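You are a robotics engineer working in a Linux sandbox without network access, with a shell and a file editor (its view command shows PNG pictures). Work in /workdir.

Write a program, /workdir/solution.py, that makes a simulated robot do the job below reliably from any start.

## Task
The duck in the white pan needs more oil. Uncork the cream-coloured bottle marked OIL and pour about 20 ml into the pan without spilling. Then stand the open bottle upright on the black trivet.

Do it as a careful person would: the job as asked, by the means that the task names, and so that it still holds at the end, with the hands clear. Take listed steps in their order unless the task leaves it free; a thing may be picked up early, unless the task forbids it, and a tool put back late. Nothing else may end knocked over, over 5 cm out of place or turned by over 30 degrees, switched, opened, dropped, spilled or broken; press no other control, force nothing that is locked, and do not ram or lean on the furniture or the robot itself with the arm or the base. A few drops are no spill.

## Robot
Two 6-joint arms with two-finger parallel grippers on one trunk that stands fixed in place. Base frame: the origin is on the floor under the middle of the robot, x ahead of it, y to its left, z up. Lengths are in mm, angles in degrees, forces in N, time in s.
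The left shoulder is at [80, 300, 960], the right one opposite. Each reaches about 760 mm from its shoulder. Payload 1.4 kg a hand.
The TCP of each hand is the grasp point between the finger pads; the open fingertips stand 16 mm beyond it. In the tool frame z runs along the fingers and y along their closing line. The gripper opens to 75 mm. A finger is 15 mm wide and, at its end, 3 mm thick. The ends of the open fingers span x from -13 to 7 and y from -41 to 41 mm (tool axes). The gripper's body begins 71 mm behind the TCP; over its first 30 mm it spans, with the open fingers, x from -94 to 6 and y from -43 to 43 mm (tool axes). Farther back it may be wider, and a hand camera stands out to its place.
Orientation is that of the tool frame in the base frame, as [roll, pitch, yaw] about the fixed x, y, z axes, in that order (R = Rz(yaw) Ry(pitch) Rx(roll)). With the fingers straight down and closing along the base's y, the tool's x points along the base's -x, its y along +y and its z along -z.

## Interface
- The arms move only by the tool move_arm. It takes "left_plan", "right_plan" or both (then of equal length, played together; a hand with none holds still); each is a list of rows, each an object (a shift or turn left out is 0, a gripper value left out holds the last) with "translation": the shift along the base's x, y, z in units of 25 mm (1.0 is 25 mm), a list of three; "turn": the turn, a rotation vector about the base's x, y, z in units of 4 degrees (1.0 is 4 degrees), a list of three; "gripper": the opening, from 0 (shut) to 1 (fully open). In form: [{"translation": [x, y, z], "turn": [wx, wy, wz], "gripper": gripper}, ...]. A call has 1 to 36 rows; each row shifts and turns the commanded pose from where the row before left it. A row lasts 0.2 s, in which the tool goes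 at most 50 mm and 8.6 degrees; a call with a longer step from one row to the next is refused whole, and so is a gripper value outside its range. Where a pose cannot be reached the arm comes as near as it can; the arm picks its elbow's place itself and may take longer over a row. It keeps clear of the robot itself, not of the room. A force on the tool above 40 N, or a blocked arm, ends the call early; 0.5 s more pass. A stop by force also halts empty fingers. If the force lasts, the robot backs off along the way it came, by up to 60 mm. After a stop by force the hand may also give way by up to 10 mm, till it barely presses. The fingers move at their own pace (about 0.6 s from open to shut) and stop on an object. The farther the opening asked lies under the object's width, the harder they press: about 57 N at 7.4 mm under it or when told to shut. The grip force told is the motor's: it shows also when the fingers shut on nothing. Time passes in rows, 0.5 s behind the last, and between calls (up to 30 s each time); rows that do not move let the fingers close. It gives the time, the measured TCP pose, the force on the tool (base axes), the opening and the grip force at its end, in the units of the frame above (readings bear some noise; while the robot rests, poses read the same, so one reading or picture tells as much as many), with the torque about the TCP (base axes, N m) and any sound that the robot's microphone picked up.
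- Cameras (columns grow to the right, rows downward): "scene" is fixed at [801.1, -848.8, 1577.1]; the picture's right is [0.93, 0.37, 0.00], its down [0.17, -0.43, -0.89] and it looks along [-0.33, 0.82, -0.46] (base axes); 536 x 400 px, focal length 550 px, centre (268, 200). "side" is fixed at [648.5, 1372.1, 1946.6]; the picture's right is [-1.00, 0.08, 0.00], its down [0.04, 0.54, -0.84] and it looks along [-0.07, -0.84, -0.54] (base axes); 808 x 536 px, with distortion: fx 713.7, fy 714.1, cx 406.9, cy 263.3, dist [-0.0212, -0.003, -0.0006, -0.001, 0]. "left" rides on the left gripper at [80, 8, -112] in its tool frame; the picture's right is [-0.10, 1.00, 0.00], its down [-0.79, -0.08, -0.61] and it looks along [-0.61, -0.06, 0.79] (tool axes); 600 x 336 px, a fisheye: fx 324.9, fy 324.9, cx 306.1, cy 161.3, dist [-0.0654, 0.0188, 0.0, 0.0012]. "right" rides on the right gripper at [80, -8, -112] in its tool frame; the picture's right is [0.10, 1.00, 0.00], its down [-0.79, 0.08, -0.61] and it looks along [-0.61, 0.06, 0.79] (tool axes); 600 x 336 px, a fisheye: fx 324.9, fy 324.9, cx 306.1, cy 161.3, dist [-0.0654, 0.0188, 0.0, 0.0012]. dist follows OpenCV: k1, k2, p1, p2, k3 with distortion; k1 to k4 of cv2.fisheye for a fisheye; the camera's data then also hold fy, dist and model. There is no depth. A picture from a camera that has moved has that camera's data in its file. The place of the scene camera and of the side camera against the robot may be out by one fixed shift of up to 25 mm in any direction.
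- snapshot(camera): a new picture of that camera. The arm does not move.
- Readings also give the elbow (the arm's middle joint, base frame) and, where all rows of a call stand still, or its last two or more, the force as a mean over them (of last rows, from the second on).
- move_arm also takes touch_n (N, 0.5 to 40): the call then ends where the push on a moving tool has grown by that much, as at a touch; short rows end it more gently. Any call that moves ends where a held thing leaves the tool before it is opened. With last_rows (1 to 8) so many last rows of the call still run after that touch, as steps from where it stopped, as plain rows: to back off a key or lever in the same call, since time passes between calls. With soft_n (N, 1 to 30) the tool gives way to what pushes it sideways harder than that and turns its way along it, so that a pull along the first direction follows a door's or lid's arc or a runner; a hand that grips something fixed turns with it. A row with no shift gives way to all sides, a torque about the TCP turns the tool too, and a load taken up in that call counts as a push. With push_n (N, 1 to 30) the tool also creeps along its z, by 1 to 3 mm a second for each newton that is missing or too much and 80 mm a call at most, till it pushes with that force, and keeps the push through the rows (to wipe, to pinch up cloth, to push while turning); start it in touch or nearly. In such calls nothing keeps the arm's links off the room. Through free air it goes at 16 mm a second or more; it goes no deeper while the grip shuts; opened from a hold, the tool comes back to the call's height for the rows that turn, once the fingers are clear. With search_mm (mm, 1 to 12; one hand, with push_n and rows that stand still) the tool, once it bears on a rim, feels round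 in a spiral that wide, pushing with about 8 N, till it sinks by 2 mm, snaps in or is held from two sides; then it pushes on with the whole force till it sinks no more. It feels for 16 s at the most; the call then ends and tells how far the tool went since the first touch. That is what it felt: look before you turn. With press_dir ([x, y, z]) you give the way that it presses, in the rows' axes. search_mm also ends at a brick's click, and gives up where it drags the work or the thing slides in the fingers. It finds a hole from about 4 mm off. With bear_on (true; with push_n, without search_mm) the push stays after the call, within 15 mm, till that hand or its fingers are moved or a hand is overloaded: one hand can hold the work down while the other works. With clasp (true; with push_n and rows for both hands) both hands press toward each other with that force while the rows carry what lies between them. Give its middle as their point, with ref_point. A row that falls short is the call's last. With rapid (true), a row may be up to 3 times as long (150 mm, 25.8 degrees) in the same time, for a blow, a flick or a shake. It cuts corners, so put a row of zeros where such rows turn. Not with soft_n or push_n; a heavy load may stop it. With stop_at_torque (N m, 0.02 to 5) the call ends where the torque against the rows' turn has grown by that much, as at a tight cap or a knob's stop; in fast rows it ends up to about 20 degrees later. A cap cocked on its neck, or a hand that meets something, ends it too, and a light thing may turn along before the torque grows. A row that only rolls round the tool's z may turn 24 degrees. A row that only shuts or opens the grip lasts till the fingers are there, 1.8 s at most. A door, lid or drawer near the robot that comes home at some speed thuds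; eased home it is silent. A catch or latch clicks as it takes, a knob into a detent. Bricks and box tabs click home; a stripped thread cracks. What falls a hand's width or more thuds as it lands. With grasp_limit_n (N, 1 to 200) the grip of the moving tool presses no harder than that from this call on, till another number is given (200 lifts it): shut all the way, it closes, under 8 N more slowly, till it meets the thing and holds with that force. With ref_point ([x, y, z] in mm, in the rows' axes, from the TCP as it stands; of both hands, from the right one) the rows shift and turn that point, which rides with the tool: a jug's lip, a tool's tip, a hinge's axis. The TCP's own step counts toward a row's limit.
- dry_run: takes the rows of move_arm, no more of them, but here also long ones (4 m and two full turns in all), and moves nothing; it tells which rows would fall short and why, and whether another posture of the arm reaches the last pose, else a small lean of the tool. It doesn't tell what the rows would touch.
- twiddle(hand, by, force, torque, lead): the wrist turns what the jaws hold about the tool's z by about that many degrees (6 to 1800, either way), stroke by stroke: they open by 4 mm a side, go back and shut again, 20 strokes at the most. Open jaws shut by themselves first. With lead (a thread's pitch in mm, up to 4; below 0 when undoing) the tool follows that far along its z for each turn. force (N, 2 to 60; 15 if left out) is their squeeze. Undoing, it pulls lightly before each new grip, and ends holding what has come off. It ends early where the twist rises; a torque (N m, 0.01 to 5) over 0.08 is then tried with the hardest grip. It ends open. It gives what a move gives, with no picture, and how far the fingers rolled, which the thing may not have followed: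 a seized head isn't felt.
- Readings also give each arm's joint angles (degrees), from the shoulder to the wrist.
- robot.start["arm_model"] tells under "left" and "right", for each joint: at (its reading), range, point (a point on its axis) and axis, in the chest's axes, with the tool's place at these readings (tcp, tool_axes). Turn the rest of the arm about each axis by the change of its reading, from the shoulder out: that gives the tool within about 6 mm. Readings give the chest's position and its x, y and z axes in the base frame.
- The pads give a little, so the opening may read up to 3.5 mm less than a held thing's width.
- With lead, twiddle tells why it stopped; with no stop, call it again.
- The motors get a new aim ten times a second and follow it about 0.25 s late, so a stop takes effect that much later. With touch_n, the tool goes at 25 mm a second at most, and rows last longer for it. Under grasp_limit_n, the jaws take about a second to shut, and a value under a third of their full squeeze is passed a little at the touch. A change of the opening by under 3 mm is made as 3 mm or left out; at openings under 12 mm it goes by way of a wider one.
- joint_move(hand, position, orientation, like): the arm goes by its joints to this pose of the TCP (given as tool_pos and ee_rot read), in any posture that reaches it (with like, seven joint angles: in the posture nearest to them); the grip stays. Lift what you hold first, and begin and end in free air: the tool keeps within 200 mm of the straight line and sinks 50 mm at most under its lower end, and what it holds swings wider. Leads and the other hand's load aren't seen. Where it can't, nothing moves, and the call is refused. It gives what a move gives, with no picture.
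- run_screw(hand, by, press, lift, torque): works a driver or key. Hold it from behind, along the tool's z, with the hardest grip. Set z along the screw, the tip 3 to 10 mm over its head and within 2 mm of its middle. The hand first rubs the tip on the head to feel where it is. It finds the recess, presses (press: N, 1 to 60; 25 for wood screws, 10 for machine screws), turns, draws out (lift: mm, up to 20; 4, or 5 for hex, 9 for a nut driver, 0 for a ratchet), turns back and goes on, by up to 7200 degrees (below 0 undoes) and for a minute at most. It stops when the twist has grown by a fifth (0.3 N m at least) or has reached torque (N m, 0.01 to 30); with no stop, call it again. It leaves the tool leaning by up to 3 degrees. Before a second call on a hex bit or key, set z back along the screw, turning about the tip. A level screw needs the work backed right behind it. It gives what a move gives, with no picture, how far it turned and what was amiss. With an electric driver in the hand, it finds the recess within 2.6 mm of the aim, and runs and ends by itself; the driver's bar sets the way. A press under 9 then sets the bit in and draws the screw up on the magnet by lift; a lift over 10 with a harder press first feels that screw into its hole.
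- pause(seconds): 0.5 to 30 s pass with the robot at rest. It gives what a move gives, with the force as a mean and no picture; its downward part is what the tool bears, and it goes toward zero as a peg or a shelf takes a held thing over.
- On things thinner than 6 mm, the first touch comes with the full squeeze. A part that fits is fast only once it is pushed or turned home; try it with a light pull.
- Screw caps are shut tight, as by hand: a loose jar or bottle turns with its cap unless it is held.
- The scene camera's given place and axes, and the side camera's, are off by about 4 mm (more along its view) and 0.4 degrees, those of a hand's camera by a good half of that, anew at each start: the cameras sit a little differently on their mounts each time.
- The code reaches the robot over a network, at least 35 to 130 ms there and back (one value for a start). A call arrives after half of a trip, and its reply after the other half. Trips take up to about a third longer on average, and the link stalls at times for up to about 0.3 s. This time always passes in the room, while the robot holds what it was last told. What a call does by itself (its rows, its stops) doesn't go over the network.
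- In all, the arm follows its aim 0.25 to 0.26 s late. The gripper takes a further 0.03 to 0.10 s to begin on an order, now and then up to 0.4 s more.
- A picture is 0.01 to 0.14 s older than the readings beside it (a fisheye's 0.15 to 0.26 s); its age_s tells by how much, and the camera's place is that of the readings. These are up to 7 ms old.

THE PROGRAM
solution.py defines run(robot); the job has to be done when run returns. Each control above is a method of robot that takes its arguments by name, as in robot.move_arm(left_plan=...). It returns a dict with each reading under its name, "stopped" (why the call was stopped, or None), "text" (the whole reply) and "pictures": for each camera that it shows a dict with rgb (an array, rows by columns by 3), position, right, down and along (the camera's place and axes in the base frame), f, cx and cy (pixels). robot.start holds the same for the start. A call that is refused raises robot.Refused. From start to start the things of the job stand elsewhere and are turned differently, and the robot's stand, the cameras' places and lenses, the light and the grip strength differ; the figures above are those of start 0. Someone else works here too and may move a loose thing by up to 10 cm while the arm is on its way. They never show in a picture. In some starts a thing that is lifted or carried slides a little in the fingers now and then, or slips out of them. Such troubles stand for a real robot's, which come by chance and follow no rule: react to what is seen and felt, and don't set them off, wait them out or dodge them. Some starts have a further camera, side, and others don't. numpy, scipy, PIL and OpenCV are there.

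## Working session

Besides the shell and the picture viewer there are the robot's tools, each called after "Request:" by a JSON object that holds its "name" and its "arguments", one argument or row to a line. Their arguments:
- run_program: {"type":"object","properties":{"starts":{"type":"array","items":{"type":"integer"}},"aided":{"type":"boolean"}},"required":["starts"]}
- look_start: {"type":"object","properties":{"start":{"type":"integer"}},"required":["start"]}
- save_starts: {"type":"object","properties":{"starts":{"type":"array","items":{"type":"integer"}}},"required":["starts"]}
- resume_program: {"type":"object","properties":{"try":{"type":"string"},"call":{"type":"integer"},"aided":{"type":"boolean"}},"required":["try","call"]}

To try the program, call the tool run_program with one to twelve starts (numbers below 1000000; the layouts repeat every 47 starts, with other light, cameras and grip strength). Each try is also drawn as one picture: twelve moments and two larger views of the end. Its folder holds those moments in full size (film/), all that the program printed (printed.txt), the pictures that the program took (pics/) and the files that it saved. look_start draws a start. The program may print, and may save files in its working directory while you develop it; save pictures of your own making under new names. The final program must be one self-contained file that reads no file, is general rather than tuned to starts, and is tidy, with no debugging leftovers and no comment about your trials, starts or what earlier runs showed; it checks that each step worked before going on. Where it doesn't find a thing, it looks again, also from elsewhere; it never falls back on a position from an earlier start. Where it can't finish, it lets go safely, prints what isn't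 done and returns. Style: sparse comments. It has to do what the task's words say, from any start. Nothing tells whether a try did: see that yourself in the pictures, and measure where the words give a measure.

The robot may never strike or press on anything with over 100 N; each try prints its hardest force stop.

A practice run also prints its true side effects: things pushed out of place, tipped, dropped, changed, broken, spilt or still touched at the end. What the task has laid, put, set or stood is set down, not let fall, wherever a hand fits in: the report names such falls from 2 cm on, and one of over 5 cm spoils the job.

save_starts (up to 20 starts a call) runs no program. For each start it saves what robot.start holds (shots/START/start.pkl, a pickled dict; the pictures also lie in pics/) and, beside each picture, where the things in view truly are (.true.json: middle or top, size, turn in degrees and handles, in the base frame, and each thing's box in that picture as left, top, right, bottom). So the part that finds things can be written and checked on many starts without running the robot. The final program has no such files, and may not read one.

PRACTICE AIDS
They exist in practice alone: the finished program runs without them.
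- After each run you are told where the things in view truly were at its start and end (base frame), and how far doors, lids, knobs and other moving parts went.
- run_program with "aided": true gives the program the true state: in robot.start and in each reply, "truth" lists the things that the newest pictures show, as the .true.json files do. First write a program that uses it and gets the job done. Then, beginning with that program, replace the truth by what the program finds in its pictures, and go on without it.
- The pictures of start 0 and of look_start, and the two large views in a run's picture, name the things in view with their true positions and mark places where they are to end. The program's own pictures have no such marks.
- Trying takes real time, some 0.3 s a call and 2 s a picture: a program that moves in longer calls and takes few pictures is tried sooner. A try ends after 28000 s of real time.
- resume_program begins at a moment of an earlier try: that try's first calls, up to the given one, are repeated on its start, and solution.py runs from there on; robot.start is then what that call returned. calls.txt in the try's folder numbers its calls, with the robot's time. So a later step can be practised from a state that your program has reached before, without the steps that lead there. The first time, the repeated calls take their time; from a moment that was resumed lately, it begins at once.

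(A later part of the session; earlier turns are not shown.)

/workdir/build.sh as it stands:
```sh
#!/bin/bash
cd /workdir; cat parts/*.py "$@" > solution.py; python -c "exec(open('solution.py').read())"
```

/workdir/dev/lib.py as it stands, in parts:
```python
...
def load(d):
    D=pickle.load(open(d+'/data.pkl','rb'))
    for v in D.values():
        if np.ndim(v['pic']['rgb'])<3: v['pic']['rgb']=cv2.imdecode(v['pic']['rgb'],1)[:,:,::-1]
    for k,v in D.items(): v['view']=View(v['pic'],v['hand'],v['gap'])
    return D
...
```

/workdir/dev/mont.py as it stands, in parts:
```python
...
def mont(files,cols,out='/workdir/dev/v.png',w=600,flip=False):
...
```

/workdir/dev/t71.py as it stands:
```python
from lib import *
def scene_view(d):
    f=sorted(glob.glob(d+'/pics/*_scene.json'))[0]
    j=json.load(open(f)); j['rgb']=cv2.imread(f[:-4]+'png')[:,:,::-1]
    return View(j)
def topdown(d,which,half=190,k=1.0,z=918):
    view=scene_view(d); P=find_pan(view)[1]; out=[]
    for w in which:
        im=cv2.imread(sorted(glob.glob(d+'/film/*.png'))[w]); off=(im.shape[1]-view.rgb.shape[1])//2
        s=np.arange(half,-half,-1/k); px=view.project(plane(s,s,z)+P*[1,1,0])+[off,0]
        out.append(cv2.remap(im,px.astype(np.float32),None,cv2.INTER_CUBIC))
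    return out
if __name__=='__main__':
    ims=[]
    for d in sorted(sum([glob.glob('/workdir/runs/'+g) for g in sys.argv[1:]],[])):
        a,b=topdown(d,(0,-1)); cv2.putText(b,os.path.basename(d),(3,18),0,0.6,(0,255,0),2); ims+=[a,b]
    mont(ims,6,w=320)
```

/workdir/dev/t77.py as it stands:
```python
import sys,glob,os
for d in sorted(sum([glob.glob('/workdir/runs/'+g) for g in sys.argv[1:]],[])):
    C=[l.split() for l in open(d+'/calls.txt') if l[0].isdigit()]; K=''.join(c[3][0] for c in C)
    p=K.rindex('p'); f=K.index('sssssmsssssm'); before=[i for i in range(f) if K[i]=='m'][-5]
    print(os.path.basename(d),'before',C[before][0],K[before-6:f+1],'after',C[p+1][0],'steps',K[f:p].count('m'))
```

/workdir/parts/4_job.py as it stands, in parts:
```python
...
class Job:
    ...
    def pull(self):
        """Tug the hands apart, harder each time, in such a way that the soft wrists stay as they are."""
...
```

```bash
cd /workdir/dev && python - <<'E'
import glob,re,os
for d in sorted(glob.glob('/workdir/runs/076*')):
    L=open(d+'/log.txt').read(); out=[]
    for m in re.finditer(r'> pinch (-?\d+)(.*?)(?=> pinch|> put_cork)',L,re.S):
        s=m.group(2); pull=s[s.find('> pull'):] if '> pull' in s else ''
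        g=re.findall(r'left \d+/(\d+) .*?gap ([\d.]+)',pull.split('< pull')[0]); r=re.findall(r'right \d+/(\d+) .*?gap ([\d.]+)',pull.split('< pull')[0])
        out.append((m.group(1),g[:1],g[-2:],r[-1:],re.findall(r'< pull (\w+)',s)))
    print(os.path.basename(d),out)
E
grep -A60 '> pull' /workdir/runs/076_start295/log.txt | grep -v '^.......    right' | head -24 | cut -c1-170
```

```text
076_start193 [('0', [('4', '24.8')], [('16', '24.8'), ('18', '24.8')], [('18', '42.7')], ['True'])]
076_start207 [('0', [('4', '24.8')], [('22', '24.8'), ('24', '24.8')], [('24', '48.5')], ['True'])]
076_start210 [('0', [('4', '24.8')], [('16', '24.8'), ('18', '24.8')], [('18', '42.7')], ['True'])]
076_start236 [('0', [('4', '24.8')], [('12', '24.8'), ('14', '24.8')], [('14', '48.6')], ['True'])]
076_start295 [('0', [('4', '24.7')], [('18', '24.7'), ('20', '0.0')], [('20', '48.5')], ['False']), ('2', [('4', '25.0')], [('26', '24.7'), ('28', '24.7')], [('28', '48.5')], ['True'])]
076_start297 [('0', [('4', '24.8')], [('14', '24.8'), ('16', '24.8')], [('16', '42.7')], ['True'])]
076_start312 [('0', [('4', '24.8')], [('22', '24.8'), ('24', '24.8')], [('24', '42.7')], ['True'])]
076_start330 [('0', [('4', '24.8')], [('22', '24.8'), ('24', '24.8')], [('24', '48.5')], ['True'])]
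076_start355 [('0', [('4', '25.2')], [('4', '24.8'), ('28', '24.8')], [('28', '48.6')], ['True'])]
076_start44 [('0', [('4', '25.0')], [('24', '25.0'), ('26', '24.8')], [('26', '48.5')], ['True'])]
076_start58 [('0', [('4', '25.1')], [('26', '24.7'), ('28', '24.7')], [('28', '48.3')], ['True'])]
076_start68 [('0', [('4', '25.0')], [('20', '25.0'), ('22', '24.6')], [('22', '42.5')], ['True'])]
  46.9 > pull
  47.9      left 2/4 [ 403.   -78.4 1181.1] head -79 pitch 17.1 gap 24.7 F [1.9, -1.1, 0.2] q [ 38.  13.  72.  27.  51. -31.] [-3. -3. 25.]
  47.9      right 2/4 [ 429.3 -119.5 1115.9] head 83 pitch 31.4 gap 48.5 F [-1.9, 0.7, -0.7] q [ 10.  12.  73.  70.  35. -85.] [ 5. -4.  0.]
  50.5      left 10/10 [ 401.7  -78.1 1182.3] head -79 pitch 17.8 gap 24.7 F [3.8, -3.1, 0.9] q [ 38.  13.  71.  29.  51. -31.] [-2. -3. 23.]
  50.5      right 10/10 [ 428.8 -117.6 1116.4] head 84 pitch 31.1 gap 48.5 F [7.0, -0.8, 5.4] q [ 11.  12.  73.  70.  35. -85.] [ 6. -6. -0.]
  53.0      left 10/12 [ 402.3  -80.2 1181.5] head -80 pitch 17.8 gap 24.7 F [6.4, -4.4, 4.1] q [ 38.  13.  71.  29.  51. -31.] [-2. -1. 24.]
  53.0      right 10/12 [ 429.5 -120.3 1115.4] head 83 pitch 31.6 gap 48.5 F [2.3, -0.1, 1.8] q [ 10.  12.  72.  71.  36. -85.] [ 5. -3.  1.]
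  55.6      left 10/14 [ 403.1  -78.7 1179.8] head -79 pitch 18.0 gap 24.7 F [7.7, -5.8, 4.1] q [ 38.  13.  71.  29.  51. -31.] [-3. -2. 26.]
  55.6      right 10/14 [ 429.2 -120.1 1113.6] head 84 pitch 31.7 gap 48.5 F [-4.9, 1.1, -2.8] q [ 10.  12.  72.  71.  35. -85.] [ 5. -4.  3.]
  58.2      left 10/16 [ 403.4  -80.9 1180.2] head -79 pitch 17.9 gap 24.7 F [5.2, -2.9, 3.8] q [ 38.  14.  71.  29.  51. -31.] [-3. -0. 25.]
  58.2      right 10/16 [ 430.3 -121.5 1114.7] head 83 pitch 31.8 gap 48.5 F [6.1, 0.1, 2.4] q [ 10.  12.  72.  71.  36. -86.] [ 4. -2.  2.]
  60.8      left 10/18 [ 403.4  -81.3 1176.3] head -80 pitch 18.5 gap 24.7 F [6.7, -4.1, 2.6] q [ 38.  14.  70.  30.  51. -31.] [-3.  0. 29.]
  60.8      right 10/18 [ 430.2 -121.4 1110.3] head 84 pitch 32.3 gap 48.5 F [0.3, 0.0, -1.6] q [ 10.  12.  72.  71.  36. -85.] [ 4. -2.  6.]
  63.0    ! stopped in row 8 (left hand): the held thing left the tool; the commanded pose is now the measured one ['stopped in row 8 (left hand): the held thing left the
  63.0      left 10/20 [ 375.   -66.9 1319.3] head -80 pitch 1.2 gap 0.0 F [-2.1, 1.5, -3.0] q [ 38.   7.  62.  22.  48. -31.] 
  63.0      right 10/20 [ 440.7 -161.5 1059.9] head 82 pitch 45.7 gap 48.5 F [1.5, 0.1, -0.9] q [  9.  17.  71.  76.  48. -86.] 
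  63.0 < pull False
  63.0 > release_cork
  63.0 > grip left 75
  64.5 < grip 74.900
  66.3      left 6/1 [ 362.5    9.7 1360.1] head -80 pitch 1.4 gap 74.9 F [1.7, -2.1, 2.2] q [ 27.   4.  54.  35.  37. -31.] 
  66.3 < release_cork None
  66.3 > secure
  66.3 > held_well 10
```

```bash
cd /workdir/dev && python - <<'E'
from lib import *
import re
ims=[]
for d in sorted(glob.glob('/workdir/runs/076*')):
    n=int(re.search(r'cork pic (\d+)',open(d+'/log.txt').read()).group(1)); v=pickle.load(open(d+'/data.pkl','rb'))[n]
    im=np.asarray(v['pic']['rgb'])[110:230,240:360,2::-1][::-1,::-1].copy(); im=(255*(im/255.)**0.7).astype(np.uint8); im=cv2.resize(im,(240,240)); cv2.putText(im,d.split('start')[1],(3,18),0,0.6,(0,255,0),2); ims.append(im)
mont(ims,6,w=240)
E
```

```text
(no output)
```

View /workdir/dev/v.png

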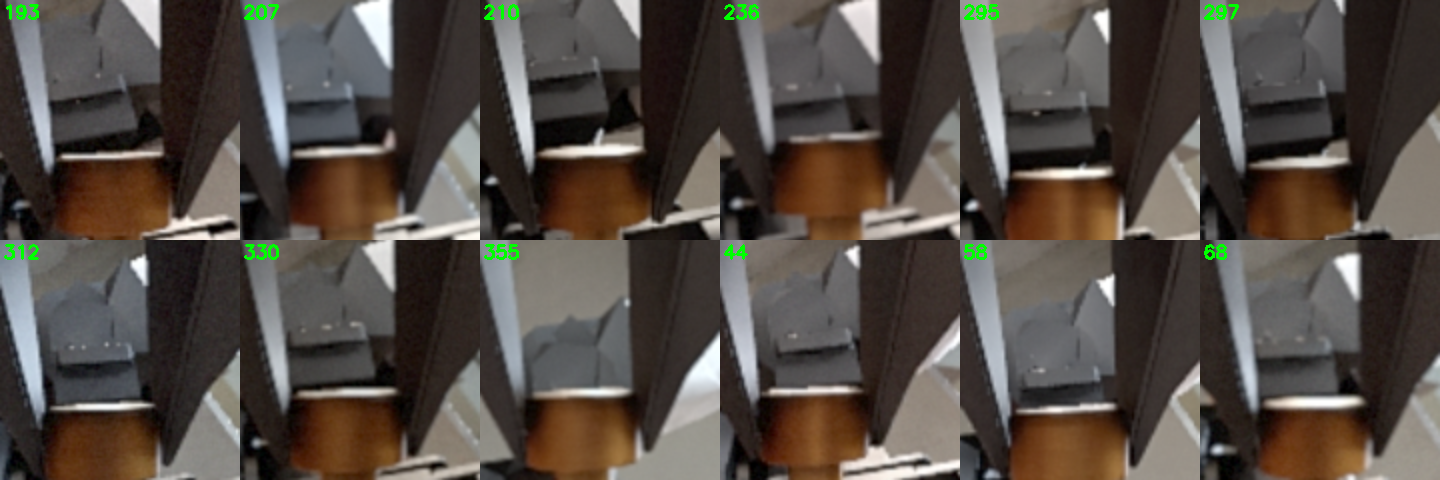

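```bash
cd /workdir && ./build.sh && cp solution.py dev/solution_077.py && md5sum solution.py && diff dev/solution_059.py solution.py
```

```text
4594d0bb85f4fca473b2e0b5569ad78b  solution.py
23c23
< PINCH = 5.5, 169.0, 42.0  # on the cork, clear of the lip and of the other hand
---
> PINCH = 1.5, 167.5, 42.0  # on the cork, with the fingertips just over the lip
837c837
<         for deeper in (0, 2, 4, 2, 7, 4):
---
>         for deeper in (0, 2, 0, 4, -2, 2):
863,865c863,869
<         arms.go(0.5, True, left=aim(0)(bottle))
<         self.cork = compose(inverse(arms.pose("left")), bottle)
<         return 20 < arms.grip("left", 0) < 30
---
>         target = aim(0)(bottle)
>         for tolerance in (3, 4, 5):
>             arms.go(0.5, True, left=target)
>             if np.linalg.norm(arms.pose("left")[0] - target[0]) < tolerance:
>                 self.cork = compose(inverse(arms.pose("left")), bottle)
>                 return 20 < arms.grip("left", 0) < 30
>         return False
```

Request:
{"name": "run_program", "arguments": {
  "starts": [1014,1015,1016,1017,1018,1019,1020,1021,1022,1023,1024,1025]
}}

```text
start 1014: the program ran to its end; ended at 187 s after 278 calls; force stops 0; side effects: none; picture: runs/077_start1014/film.png
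truly, at the start (base frame, mm): oil bottle middle [528.0, -40.0, 976.0], turned 3.0 degrees; shallow casserole pan middle [770.0, -60.0, 934.0], turned -90.0 degrees; trivet top [457.0, 184.0, 918.0], turned 73.0 degrees; trivet middle [457.0, 184.0, 909.0], turned 73.0 degrees; cork stopper middle [528.0, -40.0, 1055.0], turned 3.0 degrees; hob power key middle [624.0, 60.0, 905.0], slid to -0.0 (shut 0.0, open 2.0); top drawer unit drawer middle [640.0, 400.0, 777.0], slid to 0.0 (shut 0.0, open 635.0); slotted turner middle [758.0, 267.0, 916.0], turned -2.0 degrees; steel mixing bowl middle [715.0, 450.0, 950.0], turned -90.0 degrees; minus key middle [624.0, 15.0, 905.0], slid to -0.0 (shut 0.0, open 2.0)
truly, at the end (base frame, mm): oil bottle middle [463.0, 187.0, 994.0], turned 50.0 degrees; shallow casserole pan middle [770.0, -60.0, 934.0], turned -90.0 degrees; trivet top [457.0, 184.0, 918.0], turned 73.0 degrees; trivet middle [457.0, 184.0, 909.0], turned 73.0 degrees; cork stopper middle [483.0, 388.0, 913.0], turned -166.0 degrees; hob power key middle [624.0, 60.0, 905.0], slid to -0.0 (shut 0.0, open 2.0); minus key middle [624.0, 15.0, 905.0], slid to -0.0 (shut 0.0, open 2.0); plus key middle [624.0, -25.0, 905.0], slid to -0.0 (shut 0.0, open 2.0); duck piece middle [668.0, 4.0, 924.0], turned -90.0 degrees; duck piece middle [698.0, 43.0, 924.0], turned -91.0 degrees; duck piece middle [691.0, 6.0, 920.0], turned -90.0 degrees; left zone key middle [624.0, -90.0, 905.0], slid to -0.0 (shut 0.0, open 2.0); duck piece middle [706.0, 16.0, 920.0], turned -90.0 degrees; duck piece middle [685.0, -57.0, 919.0], turned -90.0 degrees; duck piece middle [729.0, 52.0, 925.0], turned -90.0 degrees; duck piece middle [665.0, -86.0, 921.0], turned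 -90.0 degrees
truly, parts that move: hob power key slides from 0 (shut) to 2 (open) mm: -0 at the start, -0 to -0 on the way, -0 at the end; top drawer unit drawer slides from 0 (shut) to 635 (open) mm: 0 at the start, 0 to 0 on the way, 0 at the end; minus key slides from 0 (shut) to 2 (open) mm: -0 at the start, -0 to -0 on the way, -0 at the end; middle zone key slides from 0 (shut) to 2 (open) mm: -0 at the start, -0 to -0 on the way, -0 at the end; left zone key slides from 0 (shut) to 2 (open) mm: -0 at the start, -0 to -0 on the way, -0 at the end; right zone key slides from 0 (shut) to 2 (open) mm: -0 at the start, -0 to -0 on the way, -0 at the end; plus key slides from 0 (shut) to 2 (open) mm: -0 at the start, -0 to -0 on the way, -0 at the end

start 1015: the program ran to its end; ended at 182 s after 279 calls; force stops 0; side effects: none; picture: runs/077_start1015/film.png
truly, at the start (base frame, mm): oil bottle middle [455.0, 108.0, 976.0], turned 43.0 degrees; shallow casserole pan middle [770.0, -10.0, 934.0], turned -90.0 degrees; trivet top [438.0, 283.0, 918.0], turned -148.0 degrees; trivet middle [438.0, 283.0, 909.0], turned -148.0 degrees; cork stopper middle [455.0, 108.0, 1055.0], turned 43.0 degrees; hob power key middle [624.0, 110.0, 905.0], slid to -0.0 (shut 0.0, open 2.0); minus key middle [624.0, 65.0, 905.0], slid to -0.0 (shut 0.0, open 2.0); slotted turner middle [758.0, 317.0, 916.0], turned -2.0 degrees; plus key middle [624.0, 25.0, 905.0], slid to -0.0 (shut 0.0, open 2.0); top drawer unit drawer middle [640.0, 450.0, 777.0], slid to 0.0 (shut 0.0, open 635.0)
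truly, at the end (base frame, mm): oil bottle middle [412.0, 267.0, 994.0], turned 57.0 degrees; shallow casserole pan middle [770.0, -10.0, 934.0], turned -90.0 degrees; trivet top [438.0, 283.0, 918.0], turned -148.0 degrees; trivet middle [438.0, 283.0, 909.0], turned -148.0 degrees; cork stopper middle [452.0, 502.0, 913.0], turned -153.0 degrees; hob power key middle [624.0, 110.0, 905.0], slid to -0.0 (shut 0.0, open 2.0); minus key middle [624.0, 65.0, 905.0], slid to -0.0 (shut 0.0, open 2.0); plus key middle [624.0, 25.0, 905.0], slid to -0.0 (shut 0.0, open 2.0); duck piece middle [665.0, 48.0, 923.0], turned -92.0 degrees; duck piece middle [698.0, 93.0, 924.0], turned -93.0 degrees; duck piece middle [691.0, 56.0, 926.0], turned 24.0 degrees; left zone key middle [624.0, -40.0, 905.0], slid to -0.0 (shut 0.0, open 2.0); duck piece middle [714.0, 74.0, 920.0], turned -96.0 degrees; duck piece middle [700.0, 32.0, 922.0], turned -94.0 degrees; duck piece middle [729.0, 102.0, 925.0], turned -90.0 degrees; slotted turner middle [758.0, 317.0, 916.0], turned -2.0 degrees
truly, parts that move: hob power key slides from 0 (shut) to 2 (open) mm: -0 at the start, -0 to -0 on the way, -0 at the end; minus key slides from 0 (shut) to 2 (open) mm: -0 at the start, -0 to -0 on the way, -0 at the end; plus key slides from 0 (shut) to 2 (open) mm: -0 at the start, -0 to -0 on the way, -0 at the end; top drawer unit drawer slides from 0 (shut) to 635 (open) mm: 0 at the start, 0 to 0 on the way, 0 at the end; left zone key slides from 0 (shut) to 2 (open) mm: -0 at the start, -0 to -0 on the way, -0 at the end; middle zone key slides from 0 (shut) to 2 (open) mm: -0 at the start, -0 to -0 on the way, -0 at the end; right zone key slides from 0 (shut) to 2 (open) mm: -0 at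 the start, -0 to -0 on the way, -0 at the end

start 1016: the program ran to its end; ended at 232 s after 301 calls; force stops 0; side effects: none; picture: runs/077_start1016/film.png
truly, at the start (base frame, mm): oil bottle middle [566.0, -47.0, 976.0], turned -76.0 degrees; shallow casserole pan middle [770.0, -10.0, 934.0], turned -90.0 degrees; trivet top [419.0, 148.0, 918.0], turned -72.0 degrees; trivet middle [419.0, 148.0, 909.0], turned -72.0 degrees; hob power key middle [624.0, 110.0, 905.0], slid to -0.0 (shut 0.0, open 2.0); cork stopper middle [566.0, -47.0, 1055.0], turned -76.0 degrees; slotted turner middle [758.0, 317.0, 916.0], turned -2.0 degrees; top drawer unit drawer middle [640.0, 450.0, 777.0], slid to 0.0 (shut 0.0, open 635.0)
truly, at the end (base frame, mm): oil bottle middle [415.0, 153.0, 994.0], turned -37.0 degrees; shallow casserole pan middle [770.0, -10.0, 934.0], turned -90.0 degrees; trivet top [419.0, 148.0, 918.0], turned -72.0 degrees; trivet middle [419.0, 148.0, 909.0], turned -72.0 degrees; cork stopper middle [438.0, 355.0, 911.0], turned 98.0 degrees; minus key middle [624.0, 65.0, 905.0], slid to -0.0 (shut 0.0, open 2.0); hob power key middle [624.0, 110.0, 905.0], slid to -0.0 (shut 0.0, open 2.0); plus key middle [624.0, 25.0, 905.0], slid to -0.0 (shut 0.0, open 2.0); left zone key middle [624.0, -40.0, 905.0], slid to -0.0 (shut 0.0, open 2.0); duck piece middle [667.0, 54.0, 924.0], turned -93.0 degrees; duck piece middle [665.0, -36.0, 921.0], turned -90.0 degrees; middle zone key middle [624.0, -95.0, 905.0], slid to -0.0 (shut 0.0, open 2.0); duck piece middle [693.0, 58.0, 920.0], turned -91.0 degrees; duck piece middle [685.0, -7.0, 919.0], turned -90.0 degrees; duck piece middle [698.0, 93.0, 924.0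], turned -91.0 degrees; duck piece middle [707.0, 67.0, 920.0], turned -87.0 degrees
truly, parts that move: hob power key slides from 0 (shut) to 2 (open) mm: -0 at the start, -0 to -0 on the way, -0 at the end; top drawer unit drawer slides from 0 (shut) to 635 (open) mm: 0 at the start, 0 to 0 on the way, 0 at the end; middle zone key slides from 0 (shut) to 2 (open) mm: -0 at the start, -0 to -0 on the way, -0 at the end; right zone key slides from 0 (shut) to 2 (open) mm: -0 at the start, -0 to -0 on the way, -0 at the end; left zone key slides from 0 (shut) to 2 (open) mm: -0 at the start, -0 to -0 on the way, -0 at the end; plus key slides from 0 (shut) to 2 (open) mm: -0 at the start, -0 to -0 on the way, -0 at the end; minus key slides from 0 (shut) to 2 (open) mm: -0 at the start, -0 to -0 on the way, -0 at the end

start 1017: the program ran to its end; ended at 253 s after 364 calls; force stops 0; side effects: none; picture: runs/077_start1017/film.png
truly, at the start (base frame, mm): oil bottle middle [386.0, -197.0, 976.0], turned 5.0 degrees; shallow casserole pan middle [770.0, -160.0, 934.0], turned -90.0 degrees; trivet top [421.0, 18.0, 918.0], turned -134.0 degrees; cork stopper middle [386.0, -197.0, 1055.0], turned 5.0 degrees; trivet middle [421.0, 18.0, 909.0], turned -134.0 degrees; top drawer unit drawer middle [640.0, 300.0, 777.0], slid to 0.0 (shut 0.0, open 635.0); steel mixing bowl middle [715.0, 350.0, 950.0], turned -90.0 degrees; right zone key middle [624.0, -300.0, 905.0], slid to -0.0 (shut 0.0, open 2.0)
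truly, at the end (base frame, mm): oil bottle middle [418.0, 19.0, 994.0], turned 42.0 degrees; shallow casserole pan middle [770.0, -160.0, 934.0], turned -90.0 degrees; trivet top [421.0, 18.0, 918.0], turned -134.0 degrees; trivet middle [421.0, 18.0, 909.0], turned -134.0 degrees; cork stopper middle [457.0, 210.0, 912.0], turned -118.0 degrees; hob power key middle [624.0, -40.0, 905.0], slid to -0.0 (shut 0.0, open 2.0); minus key middle [624.0, -85.0, 905.0], slid to -0.0 (shut 0.0, open 2.0); plus key middle [624.0, -125.0, 905.0], slid to -0.0 (shut 0.0, open 2.0); duck piece middle [668.0, -96.0, 924.0], turned -90.0 degrees; left zone key middle [624.0, -190.0, 905.0], slid to -0.0 (shut 0.0, open 2.0); duck piece middle [691.0, -94.0, 920.0], turned -90.0 degrees; duck piece middle [698.0, -57.0, 924.0], turned -91.0 degrees; duck piece middle [665.0, -186.0, 921.0], turned -90.0 degrees; duck piece middle [685.0, -157.0, 919.0], turned -90.0 degrees; middle zone key middle [624.0, -245.0, 905.0], slid to -0.0 (shut 0.0, open 2.0); duck piece middle [706.0, -84.0, 920.0], turned -90.0 degrees
truly, parts that move: top drawer unit drawer slides from 0 (shut) to 635 (open) mm: 0 at the start, 0 to 0 on the way, 0 at the end; right zone key slides from 0 (shut) to 2 (open) mm: -0 at the start, -0 to -0 on the way, -0 at the end; middle zone key slides from 0 (shut) to 2 (open) mm: -0 at the start, -0 to -0 on the way, -0 at the end; left zone key slides from 0 (shut) to 2 (open) mm: -0 at the start, -0 to -0 on the way, -0 at the end; plus key slides from 0 (shut) to 2 (open) mm: -0 at the start, -0 to -0 on the way, -0 at the end; minus key slides from 0 (shut) to 2 (open) mm: -0 at the start, -0 to -0 on the way, -0 at the end; hob power key slides from 0 (shut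) to 2 (open) mm: -0 at the start, -0 to -0 on the way, -0 at the end

start 1018: the program ran to its end; ended at 224 s after 326 calls; force stops 0; side effects: none; picture: runs/077_start1018/film.png
truly, at the start (base frame, mm): oil bottle middle [501.0, -173.0, 976.0], turned 82.0 degrees; shallow casserole pan middle [820.0, -210.0, 934.0], turned -90.0 degrees; trivet top [472.0, -9.0, 918.0], turned 147.0 degrees; cork stopper middle [501.0, -173.0, 1055.0], turned 82.0 degrees; trivet middle [472.0, -9.0, 909.0], turned 147.0 degrees; middle zone key middle [674.0, -295.0, 905.0], slid to -0.0 (shut 0.0, open 2.0); right zone key middle [674.0, -350.0, 905.0], slid to -0.0 (shut 0.0, open 2.0); left zone key middle [674.0, -240.0, 905.0], slid to -0.0 (shut 0.0, open 2.0); plus key middle [674.0, -175.0, 905.0], slid to -0.0 (shut 0.0, open 2.0); minus key middle [674.0, -135.0, 905.0], slid to -0.0 (shut 0.0, open 2.0); top drawer unit drawer middle [690.0, 250.0, 777.0], slid to 0.0 (shut 0.0, open 635.0); duck piece middle [715.0, -236.0, 921.0], turned -90.0 degrees; hob power key middle [674.0, -90.0, 905.0], slid to -0.0 (shut 0.0, open 2.0); duck piece middle [730.0, -290.0, 921.0], turned -90.0 degrees; top pan drawer unit pan drawer middle [689.0, -450.0, 776.0], slid to 0.0 (shut 0.0, open 635.0); duck piece middle [735.0, -207.0, 919.0], turned -90.0 degrees
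truly, at the end (base frame, mm): oil bottle middle [464.0, -11.0, 994.0], turned 127.0 degrees; shallow casserole pan middle [820.0, -210.0, 934.0], turned -90.0 degrees; trivet top [472.0, -9.0, 918.0], turned 147.0 degrees; trivet middle [472.0, -9.0, 909.0], turned 147.0 degrees; cork stopper middle [474.0, 197.0, 913.0], turned -103.0 degrees; hob power key middle [674.0, -90.0, 905.0], slid to -0.0 (shut 0.0, open 2.0); minus key middle [674.0, -135.0, 905.0], slid to -0.0 (shut 0.0, open 2.0); plus key middle [674.0, -175.0, 905.0], slid to -0.0 (shut 0.0, open 2.0); left zone key middle [674.0, -240.0, 905.0], slid to -0.0 (shut 0.0, open 2.0); duck piece middle [731.0, -131.0, 924.0], turned -96.0 degrees; duck piece middle [748.0, -106.0, 924.0], turned -91.0 degrees; duck piece middle [739.0, -170.0, 921.0], turned -115.0 degrees; duck piece middle [716.0, -238.0, 920.0], turned 88.0 degrees; middle zone key middle [674.0, -295.0, 905.0], slid to -0.0 (shut 0.0, open 2.0); duck piece middle [765.0, -122.0, 920.0], turned -78.0 degrees; duck piece middle [732.0, -247.0, 925.0], turned -55.0 degrees
truly, parts that move: middle zone key slides from 0 (shut) to 2 (open) mm: -0 at the start, -0 to -0 on the way, -0 at the end; right zone key slides from 0 (shut) to 2 (open) mm: -0 at the start, -0 to -0 on the way, -0 at the end; left zone key slides from 0 (shut) to 2 (open) mm: -0 at the start, -0 to -0 on the way, -0 at the end; plus key slides from 0 (shut) to 2 (open) mm: -0 at the start, -0 to -0 on the way, -0 at the end; minus key slides from 0 (shut) to 2 (open) mm: -0 at the start, -0 to -0 on the way, -0 at the end; top drawer unit drawer slides from 0 (shut) to 635 (open) mm: 0 at the start, 0 to 0 on the way, 0 at the end; hob power key slides from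 0 (shut) to 2 (open) mm: -0 at the start, -0 to -0 on the way, -0 at the end; top pan drawer unit pan drawer slides from 0 (shut) to 635 (open) mm: 0 at the start, 0 to 0 on the way, 0 at the end

start 1019: the program ran to its end; ended at 418 s after 712 calls; force stops 0; side effects: none; picture: runs/077_start1019/film.png
truly, at the start (base frame, mm): oil bottle middle [437.0, -170.0, 976.0], turned -99.0 degrees; shallow casserole pan middle [770.0, -160.0, 934.0], turned -90.0 degrees; trivet top [459.0, 35.0, 918.0], turned 96.0 degrees; trivet middle [459.0, 35.0, 909.0], turned 96.0 degrees; cork stopper middle [437.0, -170.0, 1055.0], turned -99.0 degrees; top drawer unit drawer middle [640.0, 300.0, 777.0], slid to 0.0 (shut 0.0, open 635.0); steel mixing bowl middle [715.0, 350.0, 950.0], turned -90.0 degrees; right zone key middle [624.0, -300.0, 905.0], slid to -0.0 (shut 0.0, open 2.0); middle zone key middle [624.0, -245.0, 905.0], slid to -0.0 (shut 0.0, open 2.0)
truly, at the end (base frame, mm): oil bottle middle [463.0, 30.0, 994.0], turned -51.0 degrees; shallow casserole pan middle [770.0, -160.0, 934.0], turned -90.0 degrees; trivet top [459.0, 35.0, 918.0], turned 97.0 degrees; trivet middle [459.0, 35.0, 909.0], turned 97.0 degrees; cork stopper middle [477.0, 242.0, 913.0], turned 83.0 degrees; hob power key middle [624.0, -40.0, 905.0], slid to -0.0 (shut 0.0, open 2.0); minus key middle [624.0, -85.0, 905.0], slid to -0.0 (shut 0.0, open 2.0); plus key middle [624.0, -125.0, 905.0], slid to -0.0 (shut 0.0, open 2.0); duck piece middle [668.0, -96.0, 924.0], turned -90.0 degrees; left zone key middle [624.0, -190.0, 905.0], slid to -0.0 (shut 0.0, open 2.0); duck piece middle [691.0, -94.0, 920.0], turned -90.0 degrees;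 duck piece middle [698.0, -57.0, 924.0], turned -91.0 degrees; duck piece middle [665.0, -186.0, 921.0], turned -90.0 degrees; duck piece middle [685.0, -157.0, 919.0], turned -90.0 degrees; middle zone key middle [624.0, -245.0, 905.0], slid to -0.0 (shut 0.0, open 2.0); duck piece middle [706.0, -84.0, 920.0], turned -90.0 degrees
truly, parts that move: top drawer unit drawer slides from 0 (shut) to 635 (open) mm: 0 at the start, 0 to 0 on the way, 0 at the end; right zone key slides from 0 (shut) to 2 (open) mm: -0 at the start, -0 to -0 on the way, -0 at the end; middle zone key slides from 0 (shut) to 2 (open) mm: -0 at the start, -0 to -0 on the way, -0 at the end; left zone key slides from 0 (shut) to 2 (open) mm: -0 at the start, -0 to -0 on the way, -0 at the end; plus key slides from 0 (shut) to 2 (open) mm: -0 at the start, -0 to -0 on the way, -0 at the end; minus key slides from 0 (shut) to 2 (open) mm: -0 at the start, -0 to -0 on the way, -0 at the end; hob power key slides from 0 (shut) to 2 (open) mm: -0 at the start, -0 to -0 on the way, -0 at the end

start 1020: the program ran to its end; ended at 190 s after 284 calls; force stops 0; side effects: none; picture: runs/077_start1020/film.png
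truly, at the start (base frame, mm): oil bottle middle [429.0, -200.0, 976.0], turned 85.0 degrees; shallow casserole pan middle [820.0, -210.0, 934.0], turned -90.0 degrees; trivet top [490.0, -19.0, 918.0], turned 127.0 degrees; cork stopper middle [429.0, -200.0, 1055.0], turned 85.0 degrees; trivet middle [490.0, -19.0, 909.0], turned 127.0 degrees; middle zone key middle [674.0, -295.0, 905.0], slid to -0.0 (shut 0.0, open 2.0); right zone key middle [674.0, -350.0, 905.0], slid to -0.0 (shut 0.0, open 2.0); left zone key middle [674.0, -240.0, 905.0], slid to -0.0 (shut 0.0, open 2.0); plus key middle [674.0, -175.0, 905.0], slid to -0.0 (shut 0.0, open 2.0); top drawer unit drawer middle [690.0, 250.0, 777.0], slid to 0.0 (shut 0.0, open 635.0); minus key middle [674.0, -135.0, 905.0], slid to -0.0 (shut 0.0, open 2.0); duck piece middle [715.0, -236.0, 921.0], turned -90.0 degrees; top pan drawer unit pan drawer middle [689.0, -450.0, 776.0], slid to 0.0 (shut 0.0, open 635.0); duck piece middle [730.0, -290.0, 921.0], turned -90.0 degrees; hob power key middle [674.0, -90.0, 905.0], slid to -0.0 (shut 0.0, open 2.0); duck piece middle [735.0, -207.0, 919.0], turned -90.0 degrees
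truly, at the end (base frame, mm): oil bottle middle [486.0, -8.0, 994.0], turned 124.0 degrees; shallow casserole pan middle [820.0, -210.0, 934.0], turned -90.0 degrees; trivet top [490.0, -19.0, 918.0], turned 127.0 degrees; trivet middle [490.0, -19.0, 909.0], turned 127.0 degrees; cork stopper middle [495.0, 182.0, 913.0], turned -103.0 degrees; hob power key middle [674.0, -90.0, 905.0], slid to -0.0 (shut 0.0, open 2.0); minus key middle [674.0, -135.0, 905.0], slid to -0.0 (shut 0.0, open 2.0); plus key middle [674.0, -175.0, 905.0], slid to -0.0 (shut 0.0, open 2.0); duck piece middle [718.0, -146.0, 924.0], turned -90.0 degrees; left zone key middle [674.0, -240.0, 905.0], slid to -0.0 (shut 0.0, open 2.0); duck piece middle [748.0, -107.0, 924.0], turned -90.0 degrees; duck piece middle [741.0, -144.0, 920.0], turned -90.0 degrees; duck piece middle [735.0, -207.0, 919.0], turned -90.0 degrees; duck piece middle [715.0, -236.0, 921.0], turned -90.0 degrees; duck piece middle [756.0, -134.0, 920.0], turned -90.0 degrees; middle zone key middle [674.0, -295.0, 905.0], slid to -0.0 (shut 0.0, open 2.0)
truly, parts that move: middle zone key slides from 0 (shut) to 2 (open) mm: -0 at the start, -0 to -0 on the way, -0 at the end; right zone key slides from 0 (shut) to 2 (open) mm: -0 at the start, -0 to -0 on the way, -0 at the end; left zone key slides from 0 (shut) to 2 (open) mm: -0 at the start, -0 to -0 on the way, -0 at the end; plus key slides from 0 (shut) to 2 (open) mm: -0 at the start, -0 to -0 on the way, -0 at the end; top drawer unit drawer slides from 0 (shut) to 635 (open) mm: 0 at the start, 0 to 0 on the way, 0 at the end; minus key slides from 0 (shut) to 2 (open) mm: -0 at the start, -0 to -0 on the way, -0 at the end; top pan drawer unit pan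 drawer slides from 0 (shut) to 635 (open) mm: 0 at the start, 0 to 0 on the way, 0 at the end; hob power key slides from 0 (shut) to 2 (open) mm: -0 at the start, -0 to -0 on the way, -0 at the end

start 1021: the program ran to its end; ended at 214 s after 323 calls; force stops 0; side effects: none; picture: runs/077_start1021/film.png
truly, at the start (base frame, mm): oil bottle middle [393.0, -119.0, 976.0], turned 109.0 degrees; shallow casserole pan middle [770.0, -60.0, 934.0], turned -90.0 degrees; trivet top [419.0, 214.0, 918.0], turned -81.0 degrees; trivet middle [419.0, 214.0, 909.0], turned -81.0 degrees; cork stopper middle [393.0, -119.0, 1055.0], turned 109.0 degrees; hob power key middle [624.0, 60.0, 905.0], slid to -0.0 (shut 0.0, open 2.0); top drawer unit drawer middle [640.0, 400.0, 777.0], slid to 0.0 (shut 0.0, open 635.0); slotted turner middle [758.0, 267.0, 916.0], turned -2.0 degrees; steel mixing bowl middle [715.0, 450.0, 950.0], turned -90.0 degrees
truly, at the end (base frame, mm): oil bottle middle [419.0, 217.0, 994.0], turned 146.0 degrees; shallow casserole pan middle [770.0, -60.0, 934.0], turned -90.0 degrees; trivet top [419.0, 214.0, 918.0], turned -81.0 degrees; trivet middle [419.0, 214.0, 909.0], turned -81.0 degrees; cork stopper middle [420.0, 417.0, 913.0], turned -74.0 degrees; hob power key middle [624.0, 60.0, 905.0], slid to -0.0 (shut 0.0, open 2.0); minus key middle [624.0, 15.0, 905.0], slid to -0.0 (shut 0.0, open 2.0); plus key middle [624.0, -25.0, 905.0], slid to -0.0 (shut 0.0, open 2.0); duck piece middle [668.0, 4.0, 924.0], turned -90.0 degrees; duck piece middle [698.0, 43.0, 924.0], turned -91.0 degrees; duck piece middle [691.0, 6.0, 920.0], turned -90.0 degrees; duck piece middle [706.0, 16.0, 920.0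], turned -90.0 degrees; duck piece middle [685.0, -57.0, 919.0], turned -90.0 degrees; duck piece middle [729.0, 52.0, 925.0], turned -90.0 degrees; duck piece middle [665.0, -86.0, 921.0], turned -90.0 degrees; slotted turner middle [758.0, 267.0, 916.0], turned -2.0 degrees
truly, parts that move: hob power key slides from 0 (shut) to 2 (open) mm: -0 at the start, -0 to -0 on the way, -0 at the end; top drawer unit drawer slides from 0 (shut) to 635 (open) mm: 0 at the start, 0 to 0 on the way, 0 at the end; right zone key slides from 0 (shut) to 2 (open) mm: -0 at the start, -0 to -0 on the way, -0 at the end; middle zone key slides from 0 (shut) to 2 (open) mm: -0 at the start, -0 to -0 on the way, -0 at the end; left zone key slides from 0 (shut) to 2 (open) mm: -0 at the start, -0 to -0 on the way, -0 at the end; plus key slides from 0 (shut) to 2 (open) mm: -0 at the start, -0 to -0 on the way, -0 at the end; minus key slides from 0 (shut) to 2 (open) mm: -0 at the start, -0 to -0 on the way, -0 at the end

start 1022: the program ran to its end; ended at 158 s after 253 calls; force stops 0; side effects: none; picture: runs/077_start1022/film.png
truly, at the start (base frame, mm): oil bottle middle [408.0, -40.0, 976.0], turned -123.0 degrees; shallow casserole pan middle [770.0, -60.0, 934.0], turned -90.0 degrees; trivet top [445.0, 139.0, 918.0], turned 101.0 degrees; trivet middle [445.0, 139.0, 909.0], turned 101.0 degrees; cork stopper middle [408.0, -40.0, 1055.0], turned -123.0 degrees; hob power key middle [624.0, 60.0, 905.0], slid to -0.0 (shut 0.0, open 2.0); top drawer unit drawer middle [640.0, 400.0, 777.0], slid to 0.0 (shut 0.0, open 635.0); slotted turner middle [758.0, 267.0, 916.0], turned -2.0 degrees; minus key middle [624.0, 15.0, 905.0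], slid to -0.0 (shut 0.0, open 2.0); steel mixing bowl middle [715.0, 450.0, 950.0], turned -90.0 degrees
truly, at the end (base frame, mm): oil bottle middle [456.0, 145.0, 994.0], turned -132.0 degrees; shallow casserole pan middle [770.0, -60.0, 934.0], turned -90.0 degrees; trivet top [445.0, 139.0, 918.0], turned 101.0 degrees; trivet middle [445.0, 139.0, 909.0], turned 101.0 degrees; cork stopper middle [468.0, 351.0, 913.0], turned 6.0 degrees; hob power key middle [624.0, 60.0, 905.0], slid to -0.0 (shut 0.0, open 2.0); minus key middle [624.0, 15.0, 905.0], slid to -0.0 (shut 0.0, open 2.0); plus key middle [624.0, -25.0, 905.0], slid to -0.0 (shut 0.0, open 2.0); duck piece middle [668.0, 4.0, 924.0], turned -89.0 degrees; left zone key middle [624.0, -90.0, 905.0], slid to -0.0 (shut 0.0, open 2.0); duck piece middle [691.0, 6.0, 920.0], turned -90.0 degrees; duck piece middle [698.0, 43.0, 924.0], turned -90.0 degrees; duck piece middle [665.0, -86.0, 921.0], turned -90.0 degrees; duck piece middle [685.0, -57.0, 919.0], turned -90.0 degrees; duck piece middle [706.0, 16.0, 920.0], turned -90.0 degrees; middle zone key middle [624.0, -145.0, 905.0], slid to -0.0 (shut 0.0, open 2.0)
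truly, parts that move: hob power key slides from 0 (shut) to 2 (open) mm: -0 at the start, -0 to -0 on the way, -0 at the end; top drawer unit drawer slides from 0 (shut) to 635 (open) mm: 0 at the start, 0 to 0 on the way, 0 at the end; minus key slides from 0 (shut) to 2 (open) mm: -0 at the start, -0 to -0 on the way, -0 at the end; middle zone key slides from 0 (shut) to 2 (open) mm: -0 at the start, -0 to -0 on the way, -0 at the end; left zone key slides from 0 (shut) to 2 (open) mm: -0 at the start, -0 to -0 on the way, -0 at the end; right zone key slides from 0 (shut) to 2 (open) mm: -0 at the start, -0 to -0 on the way, -0 at the end; plus key slides from 0 (shut) to 2 (open) mm: -0 at the start, -0 to -0 on the way, -0 at the end

start 1023: the program ran to its end; ended at 185 s after 313 calls; force stops 0; side effects: none; picture: runs/077_start1023/film.png
truly, at the start (base frame, mm): oil bottle middle [426.0, -131.0, 976.0], turned 23.0 degrees; shallow casserole pan middle [770.0, -60.0, 934.0], turned -90.0 degrees; trivet top [450.0, 193.0, 918.0], turned 164.0 degrees; trivet middle [450.0, 193.0, 909.0], turned 164.0 degrees; cork stopper middle [426.0, -131.0, 1055.0], turned 23.0 degrees; hob power key middle [624.0, 60.0, 905.0], slid to -0.0 (shut 0.0, open 2.0); top drawer unit drawer middle [640.0, 400.0, 777.0], slid to 0.0 (shut 0.0, open 635.0); slotted turner middle [758.0, 267.0, 916.0], turned -2.0 degrees; steel mixing bowl middle [715.0, 450.0, 950.0], turned -90.0 degrees; minus key middle [624.0, 15.0, 905.0], slid to -0.0 (shut 0.0, open 2.0)
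truly, at the end (base frame, mm): oil bottle middle [458.0, 191.0, 994.0], turned 54.0 degrees; shallow casserole pan middle [770.0, -60.0, 934.0], turned -90.0 degrees; trivet top [450.0, 193.0, 918.0], turned 164.0 degrees; trivet middle [450.0, 193.0, 909.0], turned 164.0 degrees; cork stopper middle [467.0, 398.0, 913.0], turned -165.0 degrees; hob power key middle [624.0, 60.0, 905.0], slid to -0.0 (shut 0.0, open 2.0); minus key middle [624.0, 15.0, 905.0], slid to -0.0 (shut 0.0, open 2.0); plus key middle [624.0, -25.0, 905.0], slid to -0.0 (shut 0.0, open 2.0); duck piece middle [668.0, 4.0, 924.0], turned -90.0 degrees; duck piece middle [698.0, 43.0, 924.0], turned -90.0 degrees; duck piece middle [691.0, 6.0, 920.0], turned -90.0 degrees; left zone key middle [624.0, -90.0, 905.0], slid to -0.0 (shut 0.0, open 2.0); duck piece middle [706.0, 16.0, 920.0], turned -90.0 degrees; duck piece middle [685.0, -57.0, 919.0], turned -90.0 degrees; duck piece middle [665.0, -86.0, 921.0], turned -90.0 degrees; duck piece middle [729.0, 52.0, 925.0], turned -90.0 degrees
truly, parts that move: hob power key slides from 0 (shut) to 2 (open) mm: -0 at the start, -0 to -0 on the way, -0 at the end; top drawer unit drawer slides from 0 (shut) to 635 (open) mm: 0 at the start, 0 to 0 on the way, 0 at the end; minus key slides from 0 (shut) to 2 (open) mm: -0 at the start, -0 to -0 on the way, -0 at the end; right zone key slides from 0 (shut) to 2 (open) mm: -0 at the start, -0 to -0 on the way, -0 at the end; middle zone key slides from 0 (shut) to 2 (open) mm: -0 at the start, -0 to -0 on the way, -0 at the end; left zone key slides from 0 (shut) to 2 (open) mm: -0 at the start, -0 to -0 on the way, -0 at the end; plus key slides from 0 (shut) to 2 (open) mm: -0 at the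 start, -0 to -0 on the way, -0 at the end

start 1024: the program ran to its end; ended at 211 s after 325 calls; force stops 0; side effects: none; picture: runs/077_start1024/film.png
truly, at the start (base frame, mm): oil bottle middle [486.0, -66.0, 976.0], turned 179.0 degrees; shallow casserole pan middle [770.0, -60.0, 934.0], turned -90.0 degrees; trivet top [422.0, 216.0, 918.0], turned -169.0 degrees; trivet middle [422.0, 216.0, 909.0], turned -169.0 degrees; cork stopper middle [486.0, -66.0, 1055.0], turned 179.0 degrees; hob power key middle [624.0, 60.0, 905.0], slid to -0.0 (shut 0.0, open 2.0); top drawer unit drawer middle [640.0, 400.0, 777.0], slid to 0.0 (shut 0.0, open 635.0); slotted turner middle [758.0, 267.0, 916.0], turned -2.0 degrees; steel mixing bowl middle [715.0, 450.0, 950.0], turned -90.0 degrees; minus key middle [624.0, 15.0, 905.0], slid to -0.0 (shut 0.0, open 2.0)
truly, at the end (base frame, mm): oil bottle middle [423.0, 210.0, 994.0], turned -125.0 degrees; shallow casserole pan middle [770.0, -60.0, 934.0], turned -90.0 degrees; trivet top [422.0, 216.0, 918.0], turned -169.0 degrees; trivet middle [422.0, 216.0, 909.0], turned -169.0 degrees; cork stopper middle [430.0, 422.0, 913.0], turned 21.0 degrees; hob power key middle [624.0, 60.0, 905.0], slid to -0.0 (shut 0.0, open 2.0); minus key middle [624.0, 15.0, 905.0], slid to -0.0 (shut 0.0, open 2.0); plus key middle [624.0, -25.0, 905.0], slid to -0.0 (shut 0.0, open 2.0); duck piece middle [668.0, 4.0, 924.0], turned -90.0 degrees; duck piece middle [698.0, 43.0, 924.0], turned -90.0 degrees; duck piece middle [691.0, 6.0, 920.0], turned -90.0 degrees; left zone key middle [624.0, -90.0, 905.0], slid to -0.0 (shut 0.0, open 2.0); duck piece middle [706.0, 16.0, 920.0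], turned -90.0 degrees; duck piece middle [685.0, -57.0, 919.0], turned -90.0 degrees; duck piece middle [665.0, -86.0, 921.0], turned -90.0 degrees; duck piece middle [729.0, 52.0, 925.0], turned -90.0 degrees
truly, parts that move: hob power key slides from 0 (shut) to 2 (open) mm: -0 at the start, -0 to -0 on the way, -0 at the end; top drawer unit drawer slides from 0 (shut) to 635 (open) mm: 0 at the start, 0 to 0 on the way, 0 at the end; minus key slides from 0 (shut) to 2 (open) mm: -0 at the start, -0 to -0 on the way, -0 at the end; middle zone key slides from 0 (shut) to 2 (open) mm: -0 at the start, -0 to -0 on the way, -0 at the end; left zone key slides from 0 (shut) to 2 (open) mm: -0 at the start, -0 to -0 on the way, -0 at the end; right zone key slides from 0 (shut) to 2 (open) mm: -0 at the start, -0 to -0 on the way, -0 at the end; plus key slides from 0 (shut) to 2 (open) mm: -0 at the start, -0 to -0 on the way, -0 at the end

start 1025: the program ran to its end; ended at 241 s after 364 calls; force stops 0; side effects: none; picture: runs/077_start1025/film.png
truly, at the start (base frame, mm): oil bottle middle [573.0, -110.0, 976.0], turned 11.0 degrees; shallow casserole pan middle [770.0, -60.0, 934.0], turned -90.0 degrees; trivet top [478.0, 61.0, 918.0], turned -164.0 degrees; trivet middle [478.0, 61.0, 909.0], turned -164.0 degrees; hob power key middle [624.0, 60.0, 905.0], slid to -0.0 (shut 0.0, open 2.0); top drawer unit drawer middle [640.0, 400.0, 777.0], slid to 0.0 (shut 0.0, open 635.0); slotted turner middle [758.0, 267.0, 916.0], turned -2.0 degrees; steel mixing bowl middle [715.0, 450.0, 950.0], turned -90.0 degrees; minus key middle [624.0, 15.0, 905.0], slid to -0.0 (shut 0.0, open 2.0)
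truly, at the end (base frame, mm): oil bottle middle [499.0, 62.0, 994.0], turned 40.0 degrees; shallow casserole pan middle [770.0, -60.0, 934.0], turned -90.0 degrees; trivet top [478.0, 61.0, 918.0], turned -164.0 degrees; trivet middle [478.0, 61.0, 909.0], turned -164.0 degrees; cork stopper middle [516.0, 279.0, 913.0], turned 177.0 degrees; minus key middle [624.0, 15.0, 905.0], slid to -0.0 (shut 0.0, open 2.0); plus key middle [624.0, -25.0, 905.0], slid to -0.0 (shut 0.0, open 2.0); hob power key middle [624.0, 60.0, 905.0], slid to -0.0 (shut 0.0, open 2.0); left zone key middle [624.0, -90.0, 905.0], slid to -0.0 (shut 0.0, open 2.0); duck piece middle [668.0, 4.0, 924.0], turned -90.0 degrees; duck piece middle [665.0, -86.0, 921.0], turned -90.0 degrees; middle zone key middle [624.0, -145.0, 905.0], slid to -0.0 (shut 0.0, open 2.0); duck piece middle [686.0, -57.0, 919.0], turned -90.0 degrees; duck piece middle [691.0, 6.0, 920.0], turned -90.0 degrees; duck piece middle [698.0, 43.0, 924.0], turned -91.0 degrees; duck piece middle [706.0, 16.0, 920.0], turned -90.0 degrees
truly, parts that move: hob power key slides from 0 (shut) to 2 (open) mm: -0 at the start, -0 to -0 on the way, -0 at the end; top drawer unit drawer slides from 0 (shut) to 635 (open) mm: 0 at the start, 0 to 0 on the way, 0 at the end; minus key slides from 0 (shut) to 2 (open) mm: -0 at the start, -0 to -0 on the way, -0 at the end; right zone key slides from 0 (shut) to 2 (open) mm: -0 at the start, -0 to -0 on the way, -0 at the end; middle zone key slides from 0 (shut) to 2 (open) mm: -0 at the start, -0 to -0 on the way, -0 at the end; left zone key slides from 0 (shut) to 2 (open) mm: -0 at the start, -0 to -0 on the way, -0 at the end; plus key slides from 0 (shut) to 2 (open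) mm: -0 at the start, -0 to -0 on the way, -0 at the end
```

```bash
cd /workdir && wc -c runs/077*/printed.txt | tail -13 | tr '\n' ' '; echo; python dev/t77.py '077*'; for s in 1019 1017 1025 1016; do echo -n "$s "; awk '/^[0-9]/{printf "%s",substr($4,1,1)}' runs/077_start$s/calls.txt | sed 's/sssssm/W/g'; echo; done; cd dev; python - <<'E'
from lib import *
from t71 import topdown
ims=[]
for d in sorted(glob.glob('/workdir/runs/077*')):
    im=cv2.imread(sorted(glob.glob(d+'/film/*.png'))[-1]); cv2.putText(im,d[-4:],(3,22),0,0.8,(0,255,0),2); ims.append(im)
mont(ims,3,w=640)
E
```

```text
0 runs/077_start1014/printed.txt 0 runs/077_start1015/printed.txt 0 runs/077_start1016/printed.txt 0 runs/077_start1017/printed.txt 0 runs/077_start1018/printed.txt 0 runs/077_start1019/printed.txt 0 runs/077_start1020/printed.txt 0 runs/077_start1021/printed.txt 0 runs/077_start1022/printed.txt 0 runs/077_start1023/printed.txt 0 runs/077_start1024/printed.txt 0 runs/077_start1025/printed.txt 0 total 
077_start1014 before 69 ssmsssmmssmmmss after 257 steps 29
077_start1015 before 78 ssmsssmmssmmmss after 260 steps 28
077_start1016 before 92 ssmsssmmssmmmss after 280 steps 29
077_start1017 before 122 ssmsssmmssmmmss after 340 steps 34
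077_start1018 before 93 ssmsssmmssmmmss after 305 steps 33
077_start1019 before 124 ssmsssmmssmmmss after 689 steps 109
077_start1020 before 76 ssmsssmmssmmmss after 264 steps 29
077_start1021 before 75 ssmsssmmssmmmss after 299 steps 35
077_start1022 before 69 ssmsssmmssmmmss after 233 steps 25
077_start1023 before 68 ssmsssmmssmmmss after 292 steps 35
077_start1024 before 81 ssmsssmmssmmmss after 305 steps 35
077_start1025 before 101 ssmsssmmssmmmss after 343 steps 38
1019 mssmsmsmmsmmsmmmmsmsmsmmmmmmmmsmsmsmmmsmmmmmmmmmmsmmmmmmmmmmmmmmmmssssmsssmmsmmmmmmmmmmmmmmmsmmmmmsmsmmsmmmmsmmsmsmmsssmsssmmssmmmsWWWWWWWWWWWWWWWWWmpWWWWmpWWWmmsssmsssmmssmmmsWWWWWWWWWmmsssmsssmmssmmmsWWWWWWWWWmpWWWWWWmpWWWmpWWWWWWWWWWmpWWWWWWWmpWWWWWWmpWWWWWmpWWWWmssssspmssmsmmmsmmmmmmmsmmmmmss
1017 mssmsmsmmsmmmsmsmsmmmmmmmmsmmsmmsmsmmmmmmsmmmmmmsmmsmmsmmmmmmmmsmmmmmsmmsmmsmsmmmmmmmmmmmmmmsmmmmmmmmmmmmmmmmmmmmssssmsssmmssmmmsWWWWWWWWWWWWWWWWWWWWWWWWWWWWWWWWWWssssspmssmsmmmsmmmmmmmmsmmmmmss
1025 mssmsmsmsmmmsmsmsmmmmmmssmsmsmsmmmmsmmmsmsmmmmmmmmsmmsmmmsmmmmmmmmmmmmmmmsmmmmmmmmmmmmmmmmmmssssmsssmmssmmmsWWWWWWWWWWWWWWWWWWWWWWWWWWWWWWWWWWWWWWssssspmssmsmmsmmmmmmsmmmmmss
1016 mssmsmsmmsmmmmmmsmmmsmsmmmmmmmmsmsmmmmmmmmsmmmmmsmmsmmmmmmmmmmmmmmsmmmmmmmmmmmmmmmmssssmsssmmssmmmsWWWWWWWWWWWWWWWWWWWWWWWWWWWWWssssspmssmsmmsmmmmmmsmmmmmss
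```

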